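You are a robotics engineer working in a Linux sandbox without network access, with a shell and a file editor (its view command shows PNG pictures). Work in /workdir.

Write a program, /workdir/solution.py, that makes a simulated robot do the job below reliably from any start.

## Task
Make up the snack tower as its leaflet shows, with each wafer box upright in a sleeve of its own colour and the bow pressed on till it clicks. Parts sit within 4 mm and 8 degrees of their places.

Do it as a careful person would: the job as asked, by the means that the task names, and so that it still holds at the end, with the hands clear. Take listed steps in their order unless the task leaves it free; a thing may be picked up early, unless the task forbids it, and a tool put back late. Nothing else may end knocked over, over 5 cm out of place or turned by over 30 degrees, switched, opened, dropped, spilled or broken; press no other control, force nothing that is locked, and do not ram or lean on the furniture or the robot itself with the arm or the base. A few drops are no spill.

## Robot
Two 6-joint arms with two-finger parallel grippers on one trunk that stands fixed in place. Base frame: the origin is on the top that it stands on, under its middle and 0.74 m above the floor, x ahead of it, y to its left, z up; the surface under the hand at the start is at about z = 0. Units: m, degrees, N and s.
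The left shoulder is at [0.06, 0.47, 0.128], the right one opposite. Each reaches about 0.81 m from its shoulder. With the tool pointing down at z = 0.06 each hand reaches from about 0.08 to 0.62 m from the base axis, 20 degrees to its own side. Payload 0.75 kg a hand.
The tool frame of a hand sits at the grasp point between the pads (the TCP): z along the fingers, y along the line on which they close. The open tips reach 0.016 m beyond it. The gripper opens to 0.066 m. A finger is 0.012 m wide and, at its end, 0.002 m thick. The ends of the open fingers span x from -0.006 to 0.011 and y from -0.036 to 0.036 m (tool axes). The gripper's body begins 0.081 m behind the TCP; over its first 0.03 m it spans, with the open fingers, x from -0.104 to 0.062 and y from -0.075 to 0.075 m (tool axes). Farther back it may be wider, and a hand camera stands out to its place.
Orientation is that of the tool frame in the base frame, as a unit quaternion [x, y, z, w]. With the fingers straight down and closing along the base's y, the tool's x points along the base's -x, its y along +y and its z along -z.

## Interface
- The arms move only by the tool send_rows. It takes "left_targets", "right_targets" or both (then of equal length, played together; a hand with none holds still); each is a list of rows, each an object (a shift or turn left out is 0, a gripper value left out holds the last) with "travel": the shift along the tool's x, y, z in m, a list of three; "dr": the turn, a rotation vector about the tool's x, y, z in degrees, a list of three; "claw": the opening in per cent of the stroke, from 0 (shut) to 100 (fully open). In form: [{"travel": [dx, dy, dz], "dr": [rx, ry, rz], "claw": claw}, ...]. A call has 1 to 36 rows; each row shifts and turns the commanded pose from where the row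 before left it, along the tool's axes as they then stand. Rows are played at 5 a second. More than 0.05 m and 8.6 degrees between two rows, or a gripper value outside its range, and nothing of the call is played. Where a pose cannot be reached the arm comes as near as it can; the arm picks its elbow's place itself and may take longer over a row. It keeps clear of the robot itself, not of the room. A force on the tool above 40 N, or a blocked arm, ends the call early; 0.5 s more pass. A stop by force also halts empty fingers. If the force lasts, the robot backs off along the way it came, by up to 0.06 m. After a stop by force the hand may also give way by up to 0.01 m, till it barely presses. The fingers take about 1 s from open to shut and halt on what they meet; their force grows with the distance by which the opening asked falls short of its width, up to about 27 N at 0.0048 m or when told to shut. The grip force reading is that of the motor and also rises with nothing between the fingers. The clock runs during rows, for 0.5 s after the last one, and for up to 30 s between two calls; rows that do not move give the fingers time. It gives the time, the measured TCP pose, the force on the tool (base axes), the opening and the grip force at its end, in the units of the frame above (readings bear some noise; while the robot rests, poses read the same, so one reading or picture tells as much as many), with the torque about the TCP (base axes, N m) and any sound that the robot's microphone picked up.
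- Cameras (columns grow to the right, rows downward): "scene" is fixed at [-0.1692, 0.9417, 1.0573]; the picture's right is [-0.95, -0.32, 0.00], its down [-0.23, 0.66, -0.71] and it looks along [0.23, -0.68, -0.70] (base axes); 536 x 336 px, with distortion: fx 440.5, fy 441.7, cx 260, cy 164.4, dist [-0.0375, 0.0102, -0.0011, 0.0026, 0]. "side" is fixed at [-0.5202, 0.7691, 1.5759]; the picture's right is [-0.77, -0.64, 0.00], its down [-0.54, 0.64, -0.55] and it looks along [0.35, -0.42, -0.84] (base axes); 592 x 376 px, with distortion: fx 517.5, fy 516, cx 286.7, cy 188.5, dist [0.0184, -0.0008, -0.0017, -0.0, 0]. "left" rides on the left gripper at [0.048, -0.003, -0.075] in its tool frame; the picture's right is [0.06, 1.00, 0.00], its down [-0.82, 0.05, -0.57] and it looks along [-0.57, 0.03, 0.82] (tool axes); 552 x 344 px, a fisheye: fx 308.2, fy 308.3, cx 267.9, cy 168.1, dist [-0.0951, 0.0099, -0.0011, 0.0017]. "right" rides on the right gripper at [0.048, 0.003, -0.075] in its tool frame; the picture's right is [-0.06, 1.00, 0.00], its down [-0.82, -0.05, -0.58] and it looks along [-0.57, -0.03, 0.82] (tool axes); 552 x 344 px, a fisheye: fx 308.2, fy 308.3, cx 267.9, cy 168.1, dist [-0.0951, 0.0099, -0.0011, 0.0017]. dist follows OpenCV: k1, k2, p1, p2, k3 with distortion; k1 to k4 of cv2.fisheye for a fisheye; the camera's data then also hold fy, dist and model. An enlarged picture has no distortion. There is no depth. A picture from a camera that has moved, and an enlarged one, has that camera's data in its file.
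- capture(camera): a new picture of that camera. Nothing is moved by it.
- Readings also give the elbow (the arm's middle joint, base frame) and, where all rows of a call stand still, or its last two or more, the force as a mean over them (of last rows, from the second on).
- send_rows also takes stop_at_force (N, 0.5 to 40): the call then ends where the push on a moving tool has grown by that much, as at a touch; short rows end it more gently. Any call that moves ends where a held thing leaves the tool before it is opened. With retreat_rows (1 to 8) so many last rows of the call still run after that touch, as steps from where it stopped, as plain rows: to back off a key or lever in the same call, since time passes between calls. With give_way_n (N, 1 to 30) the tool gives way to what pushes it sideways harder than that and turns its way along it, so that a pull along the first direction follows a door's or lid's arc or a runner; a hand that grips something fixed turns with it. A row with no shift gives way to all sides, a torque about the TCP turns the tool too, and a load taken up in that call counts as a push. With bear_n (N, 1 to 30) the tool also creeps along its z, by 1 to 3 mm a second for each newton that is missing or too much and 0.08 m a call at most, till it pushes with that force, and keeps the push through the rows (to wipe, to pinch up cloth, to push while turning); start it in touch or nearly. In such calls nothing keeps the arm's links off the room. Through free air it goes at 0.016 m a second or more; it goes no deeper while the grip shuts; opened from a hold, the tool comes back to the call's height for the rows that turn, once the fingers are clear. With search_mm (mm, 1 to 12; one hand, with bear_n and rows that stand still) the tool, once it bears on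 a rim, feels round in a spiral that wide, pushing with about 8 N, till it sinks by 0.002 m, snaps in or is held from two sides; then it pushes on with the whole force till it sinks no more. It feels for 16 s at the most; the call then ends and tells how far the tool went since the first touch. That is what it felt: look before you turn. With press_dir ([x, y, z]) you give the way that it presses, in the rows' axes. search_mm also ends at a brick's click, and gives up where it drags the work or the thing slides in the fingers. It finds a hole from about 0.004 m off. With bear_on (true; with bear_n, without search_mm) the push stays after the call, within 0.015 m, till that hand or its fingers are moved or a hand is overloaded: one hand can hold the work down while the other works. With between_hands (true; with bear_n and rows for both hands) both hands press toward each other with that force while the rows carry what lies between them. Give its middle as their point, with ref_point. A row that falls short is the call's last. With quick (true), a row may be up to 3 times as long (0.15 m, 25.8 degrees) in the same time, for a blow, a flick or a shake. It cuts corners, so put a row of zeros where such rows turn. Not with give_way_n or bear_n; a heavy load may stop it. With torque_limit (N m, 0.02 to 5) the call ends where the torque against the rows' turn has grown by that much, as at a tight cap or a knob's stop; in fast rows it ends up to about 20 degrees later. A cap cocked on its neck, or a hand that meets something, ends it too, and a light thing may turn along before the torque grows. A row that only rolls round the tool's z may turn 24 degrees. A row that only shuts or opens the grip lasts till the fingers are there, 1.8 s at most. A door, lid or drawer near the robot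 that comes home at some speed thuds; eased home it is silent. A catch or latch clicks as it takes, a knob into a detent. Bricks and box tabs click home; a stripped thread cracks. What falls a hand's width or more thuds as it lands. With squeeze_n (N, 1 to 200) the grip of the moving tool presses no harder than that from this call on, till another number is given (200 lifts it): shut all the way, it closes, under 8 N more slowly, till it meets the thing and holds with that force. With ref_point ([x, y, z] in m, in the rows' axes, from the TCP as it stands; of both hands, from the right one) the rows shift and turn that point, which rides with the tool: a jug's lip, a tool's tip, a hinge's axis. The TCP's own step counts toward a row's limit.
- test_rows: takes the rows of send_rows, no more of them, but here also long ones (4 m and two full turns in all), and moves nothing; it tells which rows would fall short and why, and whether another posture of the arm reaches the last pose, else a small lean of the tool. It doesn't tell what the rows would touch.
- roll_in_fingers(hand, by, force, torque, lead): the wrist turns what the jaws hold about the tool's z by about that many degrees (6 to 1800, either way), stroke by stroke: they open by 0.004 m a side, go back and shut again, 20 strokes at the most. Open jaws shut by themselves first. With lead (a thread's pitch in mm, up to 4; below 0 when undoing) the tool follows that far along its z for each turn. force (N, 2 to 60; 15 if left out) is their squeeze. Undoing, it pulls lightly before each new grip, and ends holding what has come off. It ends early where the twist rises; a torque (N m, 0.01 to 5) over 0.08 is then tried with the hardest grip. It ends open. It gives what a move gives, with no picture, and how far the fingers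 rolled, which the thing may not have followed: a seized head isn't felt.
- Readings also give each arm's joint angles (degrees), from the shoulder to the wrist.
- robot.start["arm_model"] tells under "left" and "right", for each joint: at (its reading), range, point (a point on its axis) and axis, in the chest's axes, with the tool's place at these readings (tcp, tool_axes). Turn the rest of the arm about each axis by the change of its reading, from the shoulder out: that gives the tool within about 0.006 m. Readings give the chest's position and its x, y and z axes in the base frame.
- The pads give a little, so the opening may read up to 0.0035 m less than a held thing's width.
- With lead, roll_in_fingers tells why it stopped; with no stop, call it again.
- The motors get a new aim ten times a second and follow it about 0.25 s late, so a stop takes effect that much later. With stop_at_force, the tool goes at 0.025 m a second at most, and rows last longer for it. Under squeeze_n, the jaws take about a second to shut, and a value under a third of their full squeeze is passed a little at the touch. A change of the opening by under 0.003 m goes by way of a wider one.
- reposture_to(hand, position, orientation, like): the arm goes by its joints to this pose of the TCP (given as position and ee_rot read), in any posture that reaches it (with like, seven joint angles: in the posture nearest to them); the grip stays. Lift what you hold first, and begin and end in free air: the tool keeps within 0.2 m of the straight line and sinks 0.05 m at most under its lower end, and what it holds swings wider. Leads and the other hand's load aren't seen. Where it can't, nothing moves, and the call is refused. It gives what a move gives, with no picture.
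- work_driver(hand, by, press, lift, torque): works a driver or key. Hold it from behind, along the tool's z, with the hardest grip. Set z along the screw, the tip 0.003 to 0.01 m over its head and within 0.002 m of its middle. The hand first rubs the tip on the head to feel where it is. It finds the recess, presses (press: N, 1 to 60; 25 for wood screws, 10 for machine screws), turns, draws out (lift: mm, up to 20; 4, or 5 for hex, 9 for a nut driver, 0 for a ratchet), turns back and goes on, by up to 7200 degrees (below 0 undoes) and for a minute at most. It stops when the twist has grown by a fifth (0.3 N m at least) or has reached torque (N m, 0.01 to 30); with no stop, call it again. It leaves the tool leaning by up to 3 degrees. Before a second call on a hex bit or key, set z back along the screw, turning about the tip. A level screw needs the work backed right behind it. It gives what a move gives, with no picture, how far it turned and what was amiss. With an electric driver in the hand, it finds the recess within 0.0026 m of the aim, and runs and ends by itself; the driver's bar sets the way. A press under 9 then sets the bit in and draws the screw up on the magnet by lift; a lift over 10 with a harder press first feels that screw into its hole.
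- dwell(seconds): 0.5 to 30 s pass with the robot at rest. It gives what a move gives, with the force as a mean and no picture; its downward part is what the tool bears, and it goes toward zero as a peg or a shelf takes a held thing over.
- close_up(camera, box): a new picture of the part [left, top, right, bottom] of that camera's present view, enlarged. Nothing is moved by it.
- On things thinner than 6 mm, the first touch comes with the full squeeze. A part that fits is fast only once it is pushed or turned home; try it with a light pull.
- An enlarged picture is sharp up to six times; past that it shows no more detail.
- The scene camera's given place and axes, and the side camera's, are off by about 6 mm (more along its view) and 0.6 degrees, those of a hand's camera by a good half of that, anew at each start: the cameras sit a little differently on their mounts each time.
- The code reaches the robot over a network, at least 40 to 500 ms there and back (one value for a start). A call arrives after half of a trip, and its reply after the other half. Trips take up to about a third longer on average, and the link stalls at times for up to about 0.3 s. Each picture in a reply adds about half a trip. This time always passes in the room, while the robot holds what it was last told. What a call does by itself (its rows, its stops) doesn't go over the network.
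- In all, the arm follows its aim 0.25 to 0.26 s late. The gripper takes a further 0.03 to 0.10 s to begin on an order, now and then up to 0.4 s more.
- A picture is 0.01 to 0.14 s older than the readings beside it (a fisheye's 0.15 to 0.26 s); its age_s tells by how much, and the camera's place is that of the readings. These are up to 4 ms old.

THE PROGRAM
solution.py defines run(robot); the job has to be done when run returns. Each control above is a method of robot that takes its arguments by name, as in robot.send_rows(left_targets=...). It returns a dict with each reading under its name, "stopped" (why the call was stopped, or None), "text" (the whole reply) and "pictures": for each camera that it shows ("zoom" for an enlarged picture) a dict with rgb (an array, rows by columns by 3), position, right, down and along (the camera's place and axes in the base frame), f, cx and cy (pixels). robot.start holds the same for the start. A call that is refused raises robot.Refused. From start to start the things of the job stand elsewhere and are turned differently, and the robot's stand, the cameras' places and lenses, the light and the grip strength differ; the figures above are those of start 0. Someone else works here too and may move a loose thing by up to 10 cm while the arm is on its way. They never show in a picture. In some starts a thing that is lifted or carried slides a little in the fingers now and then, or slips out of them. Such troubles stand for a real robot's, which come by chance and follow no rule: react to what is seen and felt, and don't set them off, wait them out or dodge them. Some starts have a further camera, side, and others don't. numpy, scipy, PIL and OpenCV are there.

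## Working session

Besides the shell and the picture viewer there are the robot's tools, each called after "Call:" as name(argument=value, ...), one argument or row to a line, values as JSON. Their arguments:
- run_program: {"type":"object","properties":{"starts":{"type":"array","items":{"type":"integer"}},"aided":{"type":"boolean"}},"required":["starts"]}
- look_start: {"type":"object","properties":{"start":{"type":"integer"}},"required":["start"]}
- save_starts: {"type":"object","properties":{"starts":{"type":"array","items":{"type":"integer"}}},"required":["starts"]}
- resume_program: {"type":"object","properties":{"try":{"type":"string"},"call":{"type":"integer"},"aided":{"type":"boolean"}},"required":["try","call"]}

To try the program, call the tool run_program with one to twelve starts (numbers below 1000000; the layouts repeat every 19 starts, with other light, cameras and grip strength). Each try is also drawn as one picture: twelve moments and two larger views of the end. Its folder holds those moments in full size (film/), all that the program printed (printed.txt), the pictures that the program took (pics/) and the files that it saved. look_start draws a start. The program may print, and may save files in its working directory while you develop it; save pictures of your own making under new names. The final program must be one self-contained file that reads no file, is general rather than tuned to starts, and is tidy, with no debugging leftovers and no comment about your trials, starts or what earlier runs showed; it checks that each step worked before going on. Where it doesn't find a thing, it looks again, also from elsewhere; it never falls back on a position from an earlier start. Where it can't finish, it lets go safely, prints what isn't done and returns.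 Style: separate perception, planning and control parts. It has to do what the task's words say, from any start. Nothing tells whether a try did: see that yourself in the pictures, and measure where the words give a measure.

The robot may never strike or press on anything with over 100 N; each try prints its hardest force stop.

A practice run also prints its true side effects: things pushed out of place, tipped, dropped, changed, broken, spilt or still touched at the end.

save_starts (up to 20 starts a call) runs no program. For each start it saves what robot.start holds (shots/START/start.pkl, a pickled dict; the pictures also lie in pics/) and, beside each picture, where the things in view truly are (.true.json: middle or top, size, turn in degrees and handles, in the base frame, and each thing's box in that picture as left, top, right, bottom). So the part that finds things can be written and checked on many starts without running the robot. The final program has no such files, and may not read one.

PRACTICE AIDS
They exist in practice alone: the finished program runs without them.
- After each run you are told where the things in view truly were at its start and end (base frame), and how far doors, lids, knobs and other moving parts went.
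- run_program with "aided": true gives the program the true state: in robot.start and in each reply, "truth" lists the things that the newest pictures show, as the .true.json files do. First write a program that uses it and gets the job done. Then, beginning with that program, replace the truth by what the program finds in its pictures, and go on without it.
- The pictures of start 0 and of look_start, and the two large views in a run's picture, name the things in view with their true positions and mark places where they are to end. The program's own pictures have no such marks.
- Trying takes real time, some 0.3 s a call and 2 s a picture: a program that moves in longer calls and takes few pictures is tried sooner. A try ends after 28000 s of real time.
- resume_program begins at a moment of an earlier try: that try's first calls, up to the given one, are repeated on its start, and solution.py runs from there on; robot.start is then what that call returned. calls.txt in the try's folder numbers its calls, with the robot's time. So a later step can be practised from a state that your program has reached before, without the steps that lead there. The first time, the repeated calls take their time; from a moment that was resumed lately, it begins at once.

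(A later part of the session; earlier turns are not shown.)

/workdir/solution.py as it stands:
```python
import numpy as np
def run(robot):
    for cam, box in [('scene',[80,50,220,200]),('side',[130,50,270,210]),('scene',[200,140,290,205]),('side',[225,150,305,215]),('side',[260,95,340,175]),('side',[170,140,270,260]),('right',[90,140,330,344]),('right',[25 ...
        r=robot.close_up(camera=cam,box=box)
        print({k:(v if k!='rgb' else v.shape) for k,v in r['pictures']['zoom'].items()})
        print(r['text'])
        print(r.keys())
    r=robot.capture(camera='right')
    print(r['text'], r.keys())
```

View /workdir/v/m.png

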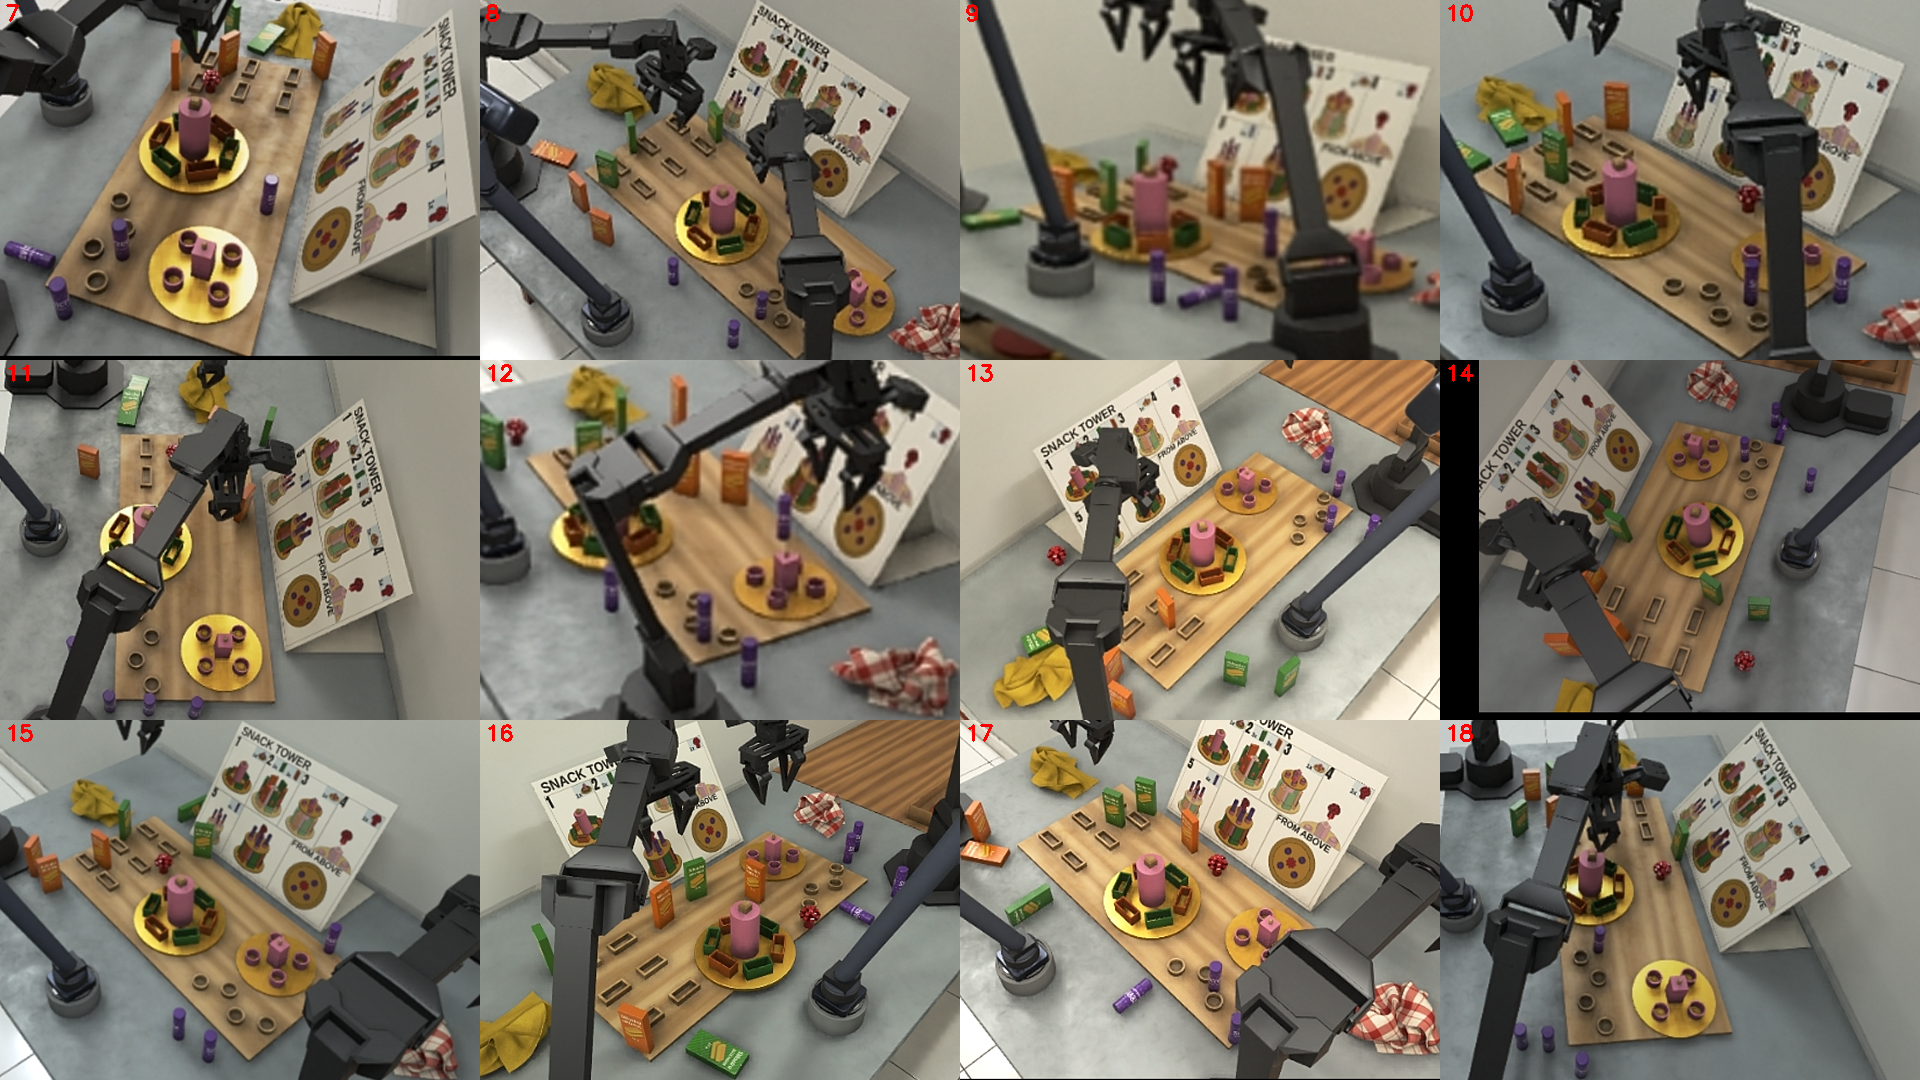

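View /workdir/runs/003_start4/pics/000_scene.png

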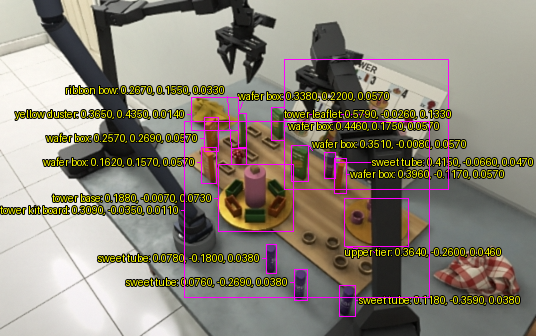

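```bash
cd /workdir; cat > devlib.py <<'E'
import numpy as np, pickle, time
from scipy.spatial.transform import Rotation as Rot
def pose(p,R):
    T=np.eye(4); T[:3,:3]=R; T[:3,3]=p; return T
def read_pose(r,h): return pose(r[h+'_position'],Rot.from_quat(r[h+'_ee_rot']).as_matrix())
def down(yaw=0,tilt=0):
    R=np.diag([-1.,1,-1])
    return Rot.from_euler('z',yaw,degrees=True).as_matrix()@R@Rot.from_euler('y',tilt,degrees=True).as_matrix()
def rows_between(A,B,step=0.04,ang=8):
    rv=Rot.from_matrix(A[:3,:3].T@B[:3,:3]).as_rotvec()
    n=int(max(1,np.ceil(np.linalg.norm(B[:3,3]-A[:3,3])/step),np.ceil(np.degrees(np.linalg.norm(rv))/ang)))
    rows=[];R=A[:3,:3].copy()
    for i in range(n):
        rows.append({'travel':(R.T@(B[:3,3]-A[:3,3])/n).tolist(),'dr':np.degrees(rv/n).tolist()})
        R=R@Rot.from_rotvec(rv/n).as_matrix()
    return rows
def diff(A,B):
    return np.round((B[:3,3]-A[:3,3])*1000,1),np.round(np.degrees(Rot.from_matrix(B[:3,:3]@A[:3,:3].T).as_rotvec()),2)
E
cat devlib.py > solution.py; cat >> solution.py <<'E'
def run(robot):
    import os,sys; print(os.getcwd(),sys.version,os.cpu_count())
    t0=time.time()
    r=robot.dwell(seconds=1); print(r['text']); print(list(r), time.time()-t0)
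    cmd={h:read_pose(robot.start,h) for h in('left','right')}
    def go(h,T,**k):
        t0=time.time()
        r=robot.send_rows(**{h+'_targets':rows_between(cmd[h],T)},**k); cmd[h]=T.copy()
        print(h,np.round(T[:3,3],4),'err',*diff(T,read_pose(r,h)),'q',r[h+'_joint angles'],'F',r[h+'_ft_force'],'t',r['time_s'],r['stopped'],'real %.1f'%(time.time()-t0),list(r.get('pictures',{})))
        return r
    r=go('right',pose([0.25,-0.2,0.25],down(45))); print(r['text'])
    T=cmd['right'].copy()
    for ax in (0,1,2):
        for s in [1]*5+[-1]*5:
            T[ax,3]+=0.001*s; go('right',T)
    for i in range(2):
        r=robot.dwell(seconds=2); print(*diff(T,read_pose(r,'right')))
    print(robot.test_rows(right_targets=[{'travel':[-0.5,0,0]}]))
E
```

```text
(no output)
```

Call:
run_program(
  starts=[0],
)

```text
start 0: the program ran to its end; ended at 39 s after 35 calls; force stops 0; side effects: none; picture: runs/004_start0/film.png
truly, at the start (base frame, m): tower base middle [0.224, 0.015, 0.073], turned -90.0 degrees; wafer box middle [0.229, 0.36, 0.048], turned 92.0 degrees; wafer box middle [0.48, 0.32, 0.008], turned -73.0 degrees; wafer box middle [0.309, 0.289, 0.057], turned -45.0 degrees; wafer box middle [0.396, 0.141, 0.057], turned -71.0 degrees; wafer box middle [0.02, 0.206, 0.022], turned 179.0 degrees; wafer box middle [0.055, 0.273, 0.048], turned -165.0 degrees; upper tier middle [0.342, -0.262, 0.046], turned 90.0 degrees; sweet tube middle [0.104, -0.329, 0.038], turned 106.0 degrees; sweet tube middle [0.006, -0.2, 0.038], turned 41.0 degrees; sweet tube middle [0.175, -0.359, 0.038], turned 157.0 degrees; sweet tube middle [0.082, -0.2, 0.038], turned -149.0 degrees; ribbon bow middle [0.376, 0.02, 0.033], turned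 -171.0 degrees; tower kit board middle [0.259, 0.015, 0.011], turned -90.0 degrees; yellow duster middle [0.314, 0.485, 0.014]; tower leaflet middle [0.529, 0.015, 0.133], turned -90.0 degrees
truly, at the end (base frame, m): tower base middle [0.224, 0.015, 0.073], turned -90.0 degrees; wafer box middle [0.229, 0.36, 0.048], turned 92.0 degrees; wafer box middle [0.48, 0.32, 0.008], turned -73.0 degrees; wafer box middle [0.309, 0.289, 0.057], turned -45.0 degrees; wafer box middle [0.396, 0.141, 0.057], turned -71.0 degrees; wafer box middle [0.02, 0.206, 0.022], turned 179.0 degrees; wafer box middle [0.055, 0.273, 0.048], turned -165.0 degrees; upper tier middle [0.342, -0.262, 0.046], turned 90.0 degrees; sweet tube middle [0.104, -0.329, 0.038], turned 106.0 degrees; sweet tube middle [0.006, -0.2, 0.038], turned 41.0 degrees; sweet tube middle [0.175, -0.359, 0.038], turned 157.0 degrees; sweet tube middle [0.082, -0.2, 0.038], turned -149.0 degrees; ribbon bow middle [0.376, 0.02, 0.033], turned -171.0 degrees; yellow duster middle [0.314, 0.485, 0.014]; tower kit board middle [0.259, 0.015, 0.011], turned -90.0 degrees; red dishcloth middle [0.348, -0.464, 0.019]
.4, 0.0, 92.2, 0.2, 93.1, 10.0] F [0.7, 1.4, 1.7] t 20.6 None real 0.9 []
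right [ 0.25  -0.198  0.25 ] err [-0.7 -0.8 -0.4] [ 0.26 -0.02  0.03] q [55.0, -5.5, 0.0, 92.2, 0.2, 93.1, 10.0] F [2.2, 4.3, 3.2] t 21.6 None real 0.9 []
right [ 0.25  -0.199  0.25 ] err [-0.7  0.1 -0.5] [ 0.26 -0.02  0.03] q [55.0, -5.5, 0.0, 92.2, 0.2, 93.1, 10.0] F [2.9, 3.5, 2.0] t 22.5 None real 0.9 []
right [ 0.25 -0.2   0.25] err [-0.5  0.7 -0.7] [ 0.21  0.09 -0.08] q [54.9, -5.5, 0.0, 92.3, 0.2, 93.1, 9.9] F [3.2, 4.9, 2.4] t 23.5 None real 0.8 []
right [ 0.25  -0.2    0.251] err [-0.6  0.6 -1.8] [ 0.21  0.09 -0.08] q [54.9, -5.5, 0.0, 92.3, 0.2, 93.1, 9.9] F [2.0, 3.6, 0.7] t 24.5 None real 1.6 []
right [ 0.25  -0.2    0.252] err [-0.8  0.3 -2.8] [ 0.11  0.04 -0.08] q [54.9, -5.5, 0.0, 92.4, 0.2, 93.2, 9.9] F [1.3, 2.6, -0.5] t 25.5 None real 0.9 []
right [ 0.25  -0.2    0.253] err [-0.9 -0.4 -3.7] [-0.09  0.21 -0.08] q [54.9, -5.5, 0.0, 92.3, 0.2, 93.4, 9.9] F [-1.6, 0.3, -3.0] t 26.5 None real 1.0 []
right [ 0.25  -0.2    0.254] err [-1.3 -1.2 -4.3] [-0.28  0.38 -0.08] q [54.8, -5.6, 0.0, 92.3, 0.1, 93.7, 9.8] F [0.3, 0.2, -3.5] t 27.4 None real 0.9 []
right [ 0.25  -0.2    0.255] err [-1.2 -1.2 -4.9] [-0.13  0.32 -0.08] q [54.8, -5.6, 0.0, 92.3, 0.1, 93.7, 9.8] F [0.0, 1.4, -4.1] t 28.6 None real 1.1 []
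right [ 0.25  -0.2    0.254] err [-1.4 -1.7 -3.6] [-0.28  0.38 -0.08] q [54.8, -5.6, 0.0, 92.2, 0.1, 93.8, 9.8] F [1.7, 2.3, -1.6] t 29.6 None real 1.1 []
right [ 0.25  -0.2    0.253] err [-1.4 -1.8 -2.5] [-0.13  0.32 -0.08] q [54.8, -5.6, 0.0, 92.2, 0.1, 93.8, 9.8] F [2.3, 2.3, 0.0] t 30.6 None real 1.5 []
right [ 0.25  -0.2    0.252] err [-1.4 -1.8 -1.4] [-0.13  0.32 -0.08] q [54.8, -5.6, 0.0, 92.2, 0.1, 93.8, 9.8] F [2.2, 3.7, 1.7] t 31.5 None real 0.9 []
right [ 0.25  -0.2    0.251] err [-0.6 -0.9 -0.4] [ 0.11  0.04 -0.08] q [54.8, -5.7, 0.0, 92.2, 0.1, 93.4, 9.8] F [2.6, 3.8, 3.0] t 32.5 None real 1.1 []
right [ 0.25 -0.2   0.25] err [-0.5 -0.7 -0.3] [ 0.21  0.09 -0.08] q [54.8, -5.7, 0.0, 92.4, 0.1, 93.2, 9.8] F [2.5, 5.4, 3.9] t 33.5 None real 1.0 []
[-0.6 -0.9 -0.6] [ 0.11  0.04 -0.08]
[-0.6 -1.1 -0.7] [ 0.11  0.04 -0.08]
{'stopped': None, 'text': 'right hand would fall short: row 1 (row 1: the arm is stretched; short by 0.314 m and 0.0 degrees; no clear posture reaches the last pose from here)', 'right hand would fall short': 'row 1 (row 1: the arm is stretched; short by 0.314 m and 0.0 degrees; no clear posture reaches the last pose from here)', 'pictures': {}}
```

```bash
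cd /workdir; d=$(ls -d runs/*|tail -1); cat $d/printed.txt; ls $d/pics | wc -l
```

```text
/workdir/runs/004_start0 3.13.15 (main, Aug  5 2026, 12:25:43) [GCC 15.3.0] 2
time_s: 1.8
left_position: [0.3639, 0.3645, 0.2498]
left_ee_rot: [0.001, 1.0, 0.002, -0.004]
left_ft_force: [-1.7, 0.1, -1.3]
left_mean force: [-1.8, 0.37, -1.46]
left_torque: [-0.01, -0.16, 0.03]
left_gripper_width: 0.066
left_grasp_force: 0.0
left_joint angles: [19.2, -6.7, 0.0, 93.6, -0.1, 93.7, 19.1]
left_elbow: [0.0856, 0.4597, 0.4342]
right_position: [0.2895, -0.0132, 0.2544]
right_ee_rot: [-0.001, 1.0, 0.002, 0.001]
right_ft_force: [-0.6, -0.6, 1.4]
right_mean force: [-1.21, -2.27, -0.3]
right_torque: [0.0, -0.04, 0.01]
right_gripper_width: 0.066
right_grasp_force: 0.1
right_joint angles: [63.3, 44.2, 0.0, 15.3, 0.1, 120.3, 63.2]
right_elbow: [0.1746, -0.2471, 0.3018]
chest position: [0.0001, 0.0001, 0.1279]
chest axes: [[1.0, 0.0, 0.0], [0.0, 1.0, 0.0], [0.0, 0.0, 1.0]]
['stopped', 'text', 'time_s', 'left_position', 'left_ee_rot', 'left_ft_force', 'left_mean force', 'left_torque', 'left_gripper_width', 'left_grasp_force', 'left_joint angles', 'left_elbow', 'right_position', 'right_ee_rot', 'right_ft_force', 'right_mean force', 'right_torque', 'right_gripper_width', 'right_grasp_force', 'right_joint angles', 'right_elbow', 'chest position', 'chest axes', 'pictures'] 1.162156343460083
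right [ 0.25 -0.2   0.25] err [ 1.3  0.3 -1.5] [ 0.06  0.15 -0.23] q [54.6, -5.2, 0.0, 92.2, 0.2, 93.2, 9.8] F [3.8, 5.8, 3.6] t 3.9 None real 2.1 []
time_s: 3.9
left_position: [0.3639, 0.3645, 0.2499]
left_ee_rot: [0.001, 1.0, 0.002, -0.004]
left_ft_force: [-1.2, 0.5, -1.4]
left_torque: [0.0, -0.13, 0.01]
left_gripper_width: 0.066
left_grasp_force: 0.1
left_joint angles: [19.2, -6.7, 0.0, 93.6, 0.0, 93.7, 19.1]
left_elbow: [0.0856, 0.4597, 0.4342]
right_position: [0.2513, -0.1997, 0.2485]
right_ee_rot: [-0.381, 0.925, 0.001, -0.001]
right_ft_force: [3.8, 5.8, 3.6]
right_torque: [-0.13, 0.08, -0.03]
right_gripper_width: 0.066
right_grasp_force: 0.0
right_joint angles: [54.6, -5.2, 0.0, 92.2, 0.2, 93.2, 9.8]
right_elbow: [0.0795, -0.4437, 0.4318]
right joints allow a turn about the tool's z of: [160.0, -180.0]
chest position: [0.0001, 0.0001, 0.1279]
chest axes: [[1.0, 0.0, 0.0], [0.0, 1.0, 0.0], [0.0, 0.0, 1.0]]
right [ 0.251 -0.2    0.25 ] err [ 0.8 -0.2 -1.5] [ 0.06  0.15 -0.08] q [54.5, -5.3, 0.0, 92.2, 0.2, 93.2, 9.5] F [3.7, 4.8, 2.0] t 4.9 None real 1.0 []
right [ 0.252 -0.2    0.25 ] err [-0.2 -0.4 -1.4] [ 0.06  0.15 -0.08] q [54.5, -5.3, 0.0, 92.2, 0.2, 93.2, 9.5] F [1.4, 3.5, 1.4] t 5.9 None real 0.8 []
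right [ 0.253 -0.2    0.25 ] err [-0.8 -0.7 -1.4] [ 0.06  0.15 -0.08] q [54.4, -5.3, 0.0, 92.2, 0.2, 93.2, 9.4] F [0.7, 1.9, 0.3] t 6.9 None real 1.5 []
right [ 0.254 -0.2    0.25 ] err [-0.9 -1.5 -1.4] [ 0.06  0.15 -0.08] q [54.2, -5.3, 0.0, 92.2, 0.2, 93.2, 9.2] F [1.4, 1.7, 0.9] t 7.8 None real 0.9 []
right [ 0.255 -0.2    0.25 ] err [-1.6 -1.7 -1.3] [ 0.06  0.15 -0.08] q [54.1, -5.3, 0.0, 92.2, 0.2, 93.2, 9.1] F [-0.3, 1.0, -0.4] t 8.8 None real 0.8 []
right [ 0.254 -0.2    0.25 ] err [-0.5 -1.7 -1.2] [ 0.17  0.19 -0.08] q [54.1, -5.3, 0.0, 92.2, 0.2, 93.2, 9.1] F [1.6, 0.8, -0.3] t 9.8 None real 0.8 []
right [ 0.253 -0.2    0.25 ] err [ 0.  -1.4 -1.2] [0.06 0.15 0.03] q [54.2, -5.3, 0.0, 92.2, 0.2, 93.1, 9.2] F [3.1, 3.1, 1.8] t 10.8 None real 1.0 []
right [ 0.252 -0.2    0.25 ] err [ 0.2 -0.6 -1.2] [0.06 0.15 0.03] q [54.4, -5.4, 0.0, 92.2, 0.2, 93.1, 9.4] F [3.6, 2.7, 0.9] t 11.8 None real 0.8 []
right [ 0.251 -0.2    0.25 ] err [ 1.1 -0.7 -1.2] [0.06 0.15 0.03] q [54.4, -5.4, 0.0, 92.3, 0.2, 93.1, 9.4] F [2.6, 3.1, 1.3] t 12.8 None real 1.5 []
right [ 0.25 -0.2   0.25] err [ 1.1  0.  -1.3] [0.06 0.15 0.03] q [54.6, -5.4, 0.0, 92.3, 0.2, 93.1, 9.6] F [3.2, 4.5, 3.8] t 13.8 None real 1.0 []
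right [ 0.25  -0.199  0.25 ] err [ 0.8 -0.9 -1.4] [0.06 0.15 0.03] q [54.6, -5.4, 0.0, 92.3, 0.2, 93.1, 9.6] F [1.6, 2.8, 0.5] t 14.7 None real 0.9 []
right [ 0.25  -0.198  0.25 ] err [ 0.1 -1.8 -1. ] [0.06 0.15 0.03] q [54.8, -5.4, 0.0, 92.3, 0.2, 93.1, 9.7] F [-0.2, 0.2, -0.2] t 15.7 None real 0.9 []
right [ 0.25  -0.197  0.25 ] err [ 0.  -2.7 -0.9] [0.06 0.15 0.03] q [54.8, -5.4, 0.0, 92.3, 0.2, 93.1, 9.7] F [0.7, 1.4, -0.5] t 16.7 None real 0.9 []
right [ 0.25  -0.196  0.25 ] err [-0.5 -3.2 -0.9] [0.06 0.15 0.03] q [54.9, -5.4, 0.0, 92.3, 0.2, 93.1, 9.9] F [-0.1, -2.0, -2.4] t 17.6 None real 0.8 []
right [ 0.25  -0.195  0.25 ] err [-0.6 -3.9 -0.5] [0.21 0.09 0.03] q [55.0, -5.4, 0.0, 92.2, 0.2, 93.1, 10.0] F [-3.0, -3.9, -4.4] t 18.6 None real 1.6 []
right [ 0.25  -0.196  0.25 ] err [-0.8 -2.7 -0.5] [ 0.26 -0.02  0.03] q [55.0, -5.4, 0.0, 92.2, 0.2, 93.1, 10.0] F [-1.7, -2.8, -2.6] t 19.6 None real 0.9 []
right [ 0.25  -0.197  0.25 ] err [-0.8 -1.7 -0.4] [ 0.26 -0.02  0.03] q [55.0, -5.4, 0.0, 92.2, 0.2, 93.1, 10.0] F [0.7, 1.4, 1.7] t 20.6 None real 0.9 []
right [ 0.25  -0.198  0.25 ] err [-0.7 -0.8 -0.4] [ 0.26 -0.02  0.03] q [55.0, -5.5, 0.0, 92.2, 0.2, 93.1, 10.0] F [2.2, 4.3, 3.2] t 21.6 None real 0.9 []
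right [ 0.25  -0.199  0.25 ] err [-0.7  0.1 -0.5] [ 0.26 -0.02  0.03] q [55.0, -5.5, 0.0, 92.2, 0.2, 93.1, 10.0] F [2.9, 3.5, 2.0] t 22.5 None real 0.9 []
right [ 0.25 -0.2   0.25] err [-0.5  0.7 -0.7] [ 0.21  0.09 -0.08] q [54.9, -5.5, 0.0, 92.3, 0.2, 93.1, 9.9] F [3.2, 4.9, 2.4] t 23.5 None real 0.8 []
right [ 0.25  -0.2    0.251] err [-0.6  0.6 -1.8] [ 0.21  0.09 -0.08] q [54.9, -5.5, 0.0, 92.3, 0.2, 93.1, 9.9] F [2.0, 3.6, 0.7] t 24.5 None real 1.6 []
right [ 0.25  -0.2    0.252] err [-0.8  0.3 -2.8] [ 0.11  0.04 -0.08] q [54.9, -5.5, 0.0, 92.4, 0.2, 93.2, 9.9] F [1.3, 2.6, -0.5] t 25.5 None real 0.9 []
right [ 0.25  -0.2    0.253] err [-0.9 -0.4 -3.7] [-0.09  0.21 -0.08] q [54.9, -5.5, 0.0, 92.3, 0.2, 93.4, 9.9] F [-1.6, 0.3, -3.0] t 26.5 None real 1.0 []
right [ 0.25  -0.2    0.254] err [-1.3 -1.2 -4.3] [-0.28  0.38 -0.08] q [54.8, -5.6, 0.0, 92.3, 0.1, 93.7, 9.8] F [0.3, 0.2, -3.5] t 27.4 None real 0.9 []
right [ 0.25  -0.2    0.255] err [-1.2 -1.2 -4.9] [-0.13  0.32 -0.08] q [54.8, -5.6, 0.0, 92.3, 0.1, 93.7, 9.8] F [0.0, 1.4, -4.1] t 28.6 None real 1.1 []
right [ 0.25  -0.2    0.254] err [-1.4 -1.7 -3.6] [-0.28  0.38 -0.08] q [54.8, -5.6, 0.0, 92.2, 0.1, 93.8, 9.8] F [1.7, 2.3, -1.6] t 29.6 None real 1.1 []
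right [ 0.25  -0.2    0.253] err [-1.4 -1.8 -2.5] [-0.13  0.32 -0.08] q [54.8, -5.6, 0.0, 92.2, 0.1, 93.8, 9.8] F [2.3, 2.3, 0.0] t 30.6 None real 1.5 []
right [ 0.25  -0.2    0.252] err [-1.4 -1.8 -1.4] [-0.13  0.32 -0.08] q [54.8, -5.6, 0.0, 92.2, 0.1, 93.8, 9.8] F [2.2, 3.7, 1.7] t 31.5 None real 0.9 []
right [ 0.25  -0.2    0.251] err [-0.6 -0.9 -0.4] [ 0.11  0.04 -0.08] q [54.8, -5.7, 0.0, 92.2, 0.1, 93.4, 9.8] F [2.6, 3.8, 3.0] t 32.5 None real 1.1 []
right [ 0.25 -0.2   0.25] err [-0.5 -0.7 -0.3] [ 0.21  0.09 -0.08] q [54.8, -5.7, 0.0, 92.4, 0.1, 93.2, 9.8] F [2.5, 5.4, 3.9] t 33.5 None real 1.0 []
[-0.6 -0.9 -0.6] [ 0.11  0.04 -0.08]
[-0.6 -1.1 -0.7] [ 0.11  0.04 -0.08]
{'stopped': None, 'text': 'right hand would fall short: row 1 (row 1: the arm is stretched; short by 0.314 m and 0.0 degrees; no clear posture reaches the last pose from here)', 'right hand would fall short': 'row 1 (row 1: the arm is stretched; short by 0.314 m and 0.0 degrees; no clear posture reaches the last pose from here)', 'pictures': {}}
8
```

```bash
cd /workdir; cat >> devlib.py <<'E'
SH={'left':np.array([0.06,0.47,0.128]),'right':np.array([0.06,-0.47,0.128])}
SG={'left':-1.,'right':1.}
L1,L2,L3,A0=np.hypot(.3,.06),0.3,0.2,np.arctan2(.06,.3)
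def rx(a): c,s=np.cos(a),np.sin(a); return np.array([[1,0,0],[0,c,-s],[0,s,c]])
def ry(a): c,s=np.cos(a),np.sin(a); return np.array([[c,0,s],[0,1,0],[-s,0,c]])
def rz(a): c,s=np.cos(a),np.sin(a); return np.array([[c,-s,0],[s,c,0],[0,0,1]])
def q6(r,h): return np.radians(np.array(r[h+'_joint angles'])[[0,1,3,4,5,6]])
def fk(h,q):
    s=SG[h]; B=rz(s*q[0])
    e=SH[h]+B@ry(q[1]+A0)@[0,0,L1]
    F=B@ry(q[1]+q[2]); w=e+F@[0,0,L2]
    R=F@rz(s*q[3])@ry(q[4])@rz(s*q[5])
    return pose(w+R[:,2]*L3,R)
def ik(h,T):
    s=SG[h]; w=T[:3,3]-T[:3,2]*L3-SH[h]
    a=np.arctan2(w[1],w[0]); r=np.hypot(w[0],w[1]); d=np.hypot(r,w[2])
    c=(d*d-L1*L1-L2*L2)/(2*L1*L2)
    if abs(c)>1: return None
    b=np.arccos(c); u=np.arctan2(r,w[2])-np.arctan2(L2*np.sin(b),L1+L2*np.cos(b))
    M=(rz(a)@ry(u+b)).T@T[:3,:3]
    q=np.array([s*a,u-A0,b+A0,s*np.arctan2(M[1,2],M[0,2]),np.arccos(np.clip(M[2,2],-1,1)),s*np.arctan2(M[2,1],-M[2,0])])
    return q
LO=np.radians([-175,-104,2,-175,-105,-175]);HI=np.radians([175,70,178,175,126,175])
def ok(q): return q is not None and (q>LO+.03).all() and (q<HI-.03).all()
def rows_path(Ts):
    rows=[]
    for A,B in zip(Ts[:-1],Ts[1:]):
        rows.append({'travel':(A[:3,:3].T@(B[:3,3]-A[:3,3])).tolist(),'dr':np.degrees(Rot.from_matrix(A[:3,:3].T@B[:3,:3]).as_rotvec()).tolist()})
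    return rows
def joint_path(h,A,B):
    qa,qb=ik(h,A),ik(h,B)
    for n in range(1,200):
        Ts=[fk(h,qa+(qb-qa)*i/n) for i in range(n+1)]; rows=rows_path(Ts)
        if all(np.linalg.norm(r['travel'])<.045 and np.linalg.norm(r['dr'])<8.3 for r in rows): return Ts
def zoom_box(pic,P,rad):
    u=project(pic,np.array([P]))[0]; d=np.linalg.norm(np.array(P)-pic['position']); h=pic['f']*rad/d
    H,W=pic['rgb'].shape[:2]
    return [int(max(0,u[0]-h)),int(max(0,u[1]-h)),int(min(W,u[0]+h)),int(min(H,u[1]+h))]
def project(pic,P):
    X=(np.asarray(P)-pic['position'])@np.array([pic['right'],pic['down'],pic['along']]).T
    return proj_cam(pic,X)
def proj_cam(pic,X):
    m=pic.get('model')
    if m=='fisheye':
        r=np.hypot(X[:,0],X[:,1])+1e-12; t=np.arctan2(r,X[:,2]); k=pic['dist']; t2=t*t
        s=t*(1+t2*(k[0]+t2*(k[1]+t2*(k[2]+t2*k[3]))))/r; x,y=X[:,0]*s,X[:,1]*s
    else:
        x,y=X[:,0]/X[:,2],X[:,1]/X[:,2]
        if m=='radial':
            k1,k2,p1,p2,k3=pic['dist']; r2=x*x+y*y; s=1+r2*(k1+r2*(k2+r2*k3))
            x,y=x*s+2*p1*x*y+p2*(r2+2*x*x),y*s+p1*(r2+2*y*y)+2*p2*x*y
    return np.stack([pic['f']*x+pic['cx'],pic.get('fy',pic['f'])*y+pic['cy']],1)
E
python3 - <<'E'
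from devlib import *
for s in (0,3,12):
    d=pickle.load(open(f'shots/{s}/start.pkl','rb'))
    for h in('left','right'):
        T=read_pose(d,h); print(diff(T,fk(h,q6(d,h))),np.degrees(ik(h,T)).round(1),d[h+'_joint angles'])
        p=d['pictures'][h]; C=pose(p['position'],np.array([p['right'],p['down'],p['along']]).T); print((np.linalg.inv(T)@C)[:3].round(4).tolist())
E
cat devlib.py > solution.py; cat >> solution.py <<'E'
def run(robot):
    cmd={h:read_pose(robot.start,h) for h in('left','right')}; log=[]; st={'r':robot.start}
    def go(h,T,claw=None):
        rows=rows_path(joint_path(h,cmd[h],T))
        if claw is not None: rows[0]['claw']=claw
        rows+=[{'travel':[0,0,0]}]*2
        while rows:
            r=robot.send_rows(**{h+'_targets':rows[:36]}); rows=rows[36:]
        cmd[h]=T.copy(); st['r']=r
        print(h,'err',*diff(T,read_pose(r,h)),'q',r[h+'_joint angles'],np.degrees(ik(h,T)).round(1),r['stopped'])
    def snap(cam,tag,P=None,rad=0.1,box=None):
        t0=time.time()
        if P is None and box is None: r=robot.capture(camera=cam); p=r['pictures'][cam]
        else: r=robot.close_up(camera=cam,box=box or zoom_box(st[cam],P,rad)); p=r['pictures']['zoom']
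        if P is None and box is None: st[cam]=p
        log.append(dict(cam=cam,tag=tag,pic=p,read={k:v for k,v in st['r'].items() if k not in('pictures','text')},cmd=dict(cmd),truth=r.get('truth')))
    tr=robot.start['truth']; tr=tr['things'] if isinstance(tr,dict) else tr
    c=np.array([t for t in tr if t['name']=='tower base'][0]['centre']); c[2]=0.04
    home={h:pose(SH[h]*[1,.85,0]+[.2,0,.3],down(-SG[h]*-30)) for h in cmd}
    for h in cmd: go(h,home[h])
    rng=np.random.default_rng(0)
    for h in cmd:
        az0=np.degrees(np.arctan2(*(c-SH[h])[1::-1])); n=0
        while n<12:
            R=down(az0+rng.uniform(-150,150),rng.uniform(-30,30))@rx(np.radians(rng.uniform(-25,25)))
            dist=rng.uniform(.28,.42); v=R@np.array([-0.34,0,0.94])
            T=pose(c-v*dist-R@[.048,0,-.075],R)
            if T[2,3]<0.2 or not ok(ik(h,T)) or T[0,3]>0.36 or T[0,3]<0.15: continue
            if min(X[2,3] for X in joint_path(h,cmd[h],T))<0.19: continue
            n+=1; go(h,T); snap(h,'full'); snap(h,'tower',c,0.12)
        go(h,home[h])
    pickle.dump(log,open('log.pkl','wb'))
E
```

```text
(array([ 0.6, -0.2, -0.5]), array([ 0.06,  0.19, -0.09])) [19.2 -6.9 93.8 -0.1 93.6 19.2] [19.2, -6.7, 0.0, 93.6, -0.1, 93.7, 19.1]
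[[0.0592, -0.8182, -0.5718, 0.0488], [0.9982, 0.048, 0.0348, -0.004], [-0.0011, -0.5729, 0.8196, -0.0739]]
(array([-0.1,  0. , -0.8]), array([ 0.  , -0.02,  0.03])) [6.330e+01 4.490e+01 1.480e+01 1.000e-01 1.206e+02 6.320e+01] [63.3, 43.9, 0.0, 17.0, 0.1, 119.4, 63.2]
[[-0.0592, -0.8166, -0.5742, 0.0486], [0.9982, -0.0491, -0.0332, 0.0024], [-0.0011, -0.5752, 0.818, -0.0737]]
(array([-0.1, -0.4,  0. ]), array([-0.01,  0.08, -0.03])) [ 60.4  19.2  52.1   0.  109.4  60.4] [60.4, 19.3, 0.0, 51.9, 0.1, 109.5, 60.4]
[[0.0601, -0.8176, -0.5727, 0.0491], [0.9982, 0.0484, 0.0357, -0.0016], [-0.0015, -0.5738, 0.819, -0.0741]]
(array([ 0. ,  0.5, -0.3]), array([0.05, 0.03, 0.1 ])) [49.9  5.  79.7  0.1 96.  49.8] [49.9, 5.1, 0.0, 79.7, 0.2, 95.9, 49.7]
[[-0.0596, -0.8168, -0.5738, 0.0477], [0.9982, -0.0496, -0.0331, 0.0034], [-0.0015, -0.5747, 0.8184, -0.0739]]
(array([ 0.4, -0.3, -0. ]), array([0.03, 0.1 , 0.  ])) [ 4.890e+01 -3.900e+00  7.420e+01 -1.000e-01  1.101e+02  4.880e+01] [48.8, -3.7, 0.0, 74.0, 0.0, 110.2, 48.8]
[[0.0599, -0.8173, -0.5731, 0.0474], [0.9982, 0.0478, 0.036, -0.002], [-0.002, -0.5743, 0.8187, -0.0744]]
(array([ 0.6, -0.1,  0.2]), array([ 0.04, -0.04,  0.01])) [ 2.000e-01 -1.940e+01  9.080e+01 -2.000e-01  1.089e+02 -1.000e-01] [0.1, -19.3, 0.0, 90.7, -0.2, 108.9, -0.2]
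[[-0.0597, -0.8167, -0.574, 0.0478], [0.9982, -0.05, -0.0327, 0.0028], [-0.0019, -0.5749, 0.8183, -0.0742]]
```

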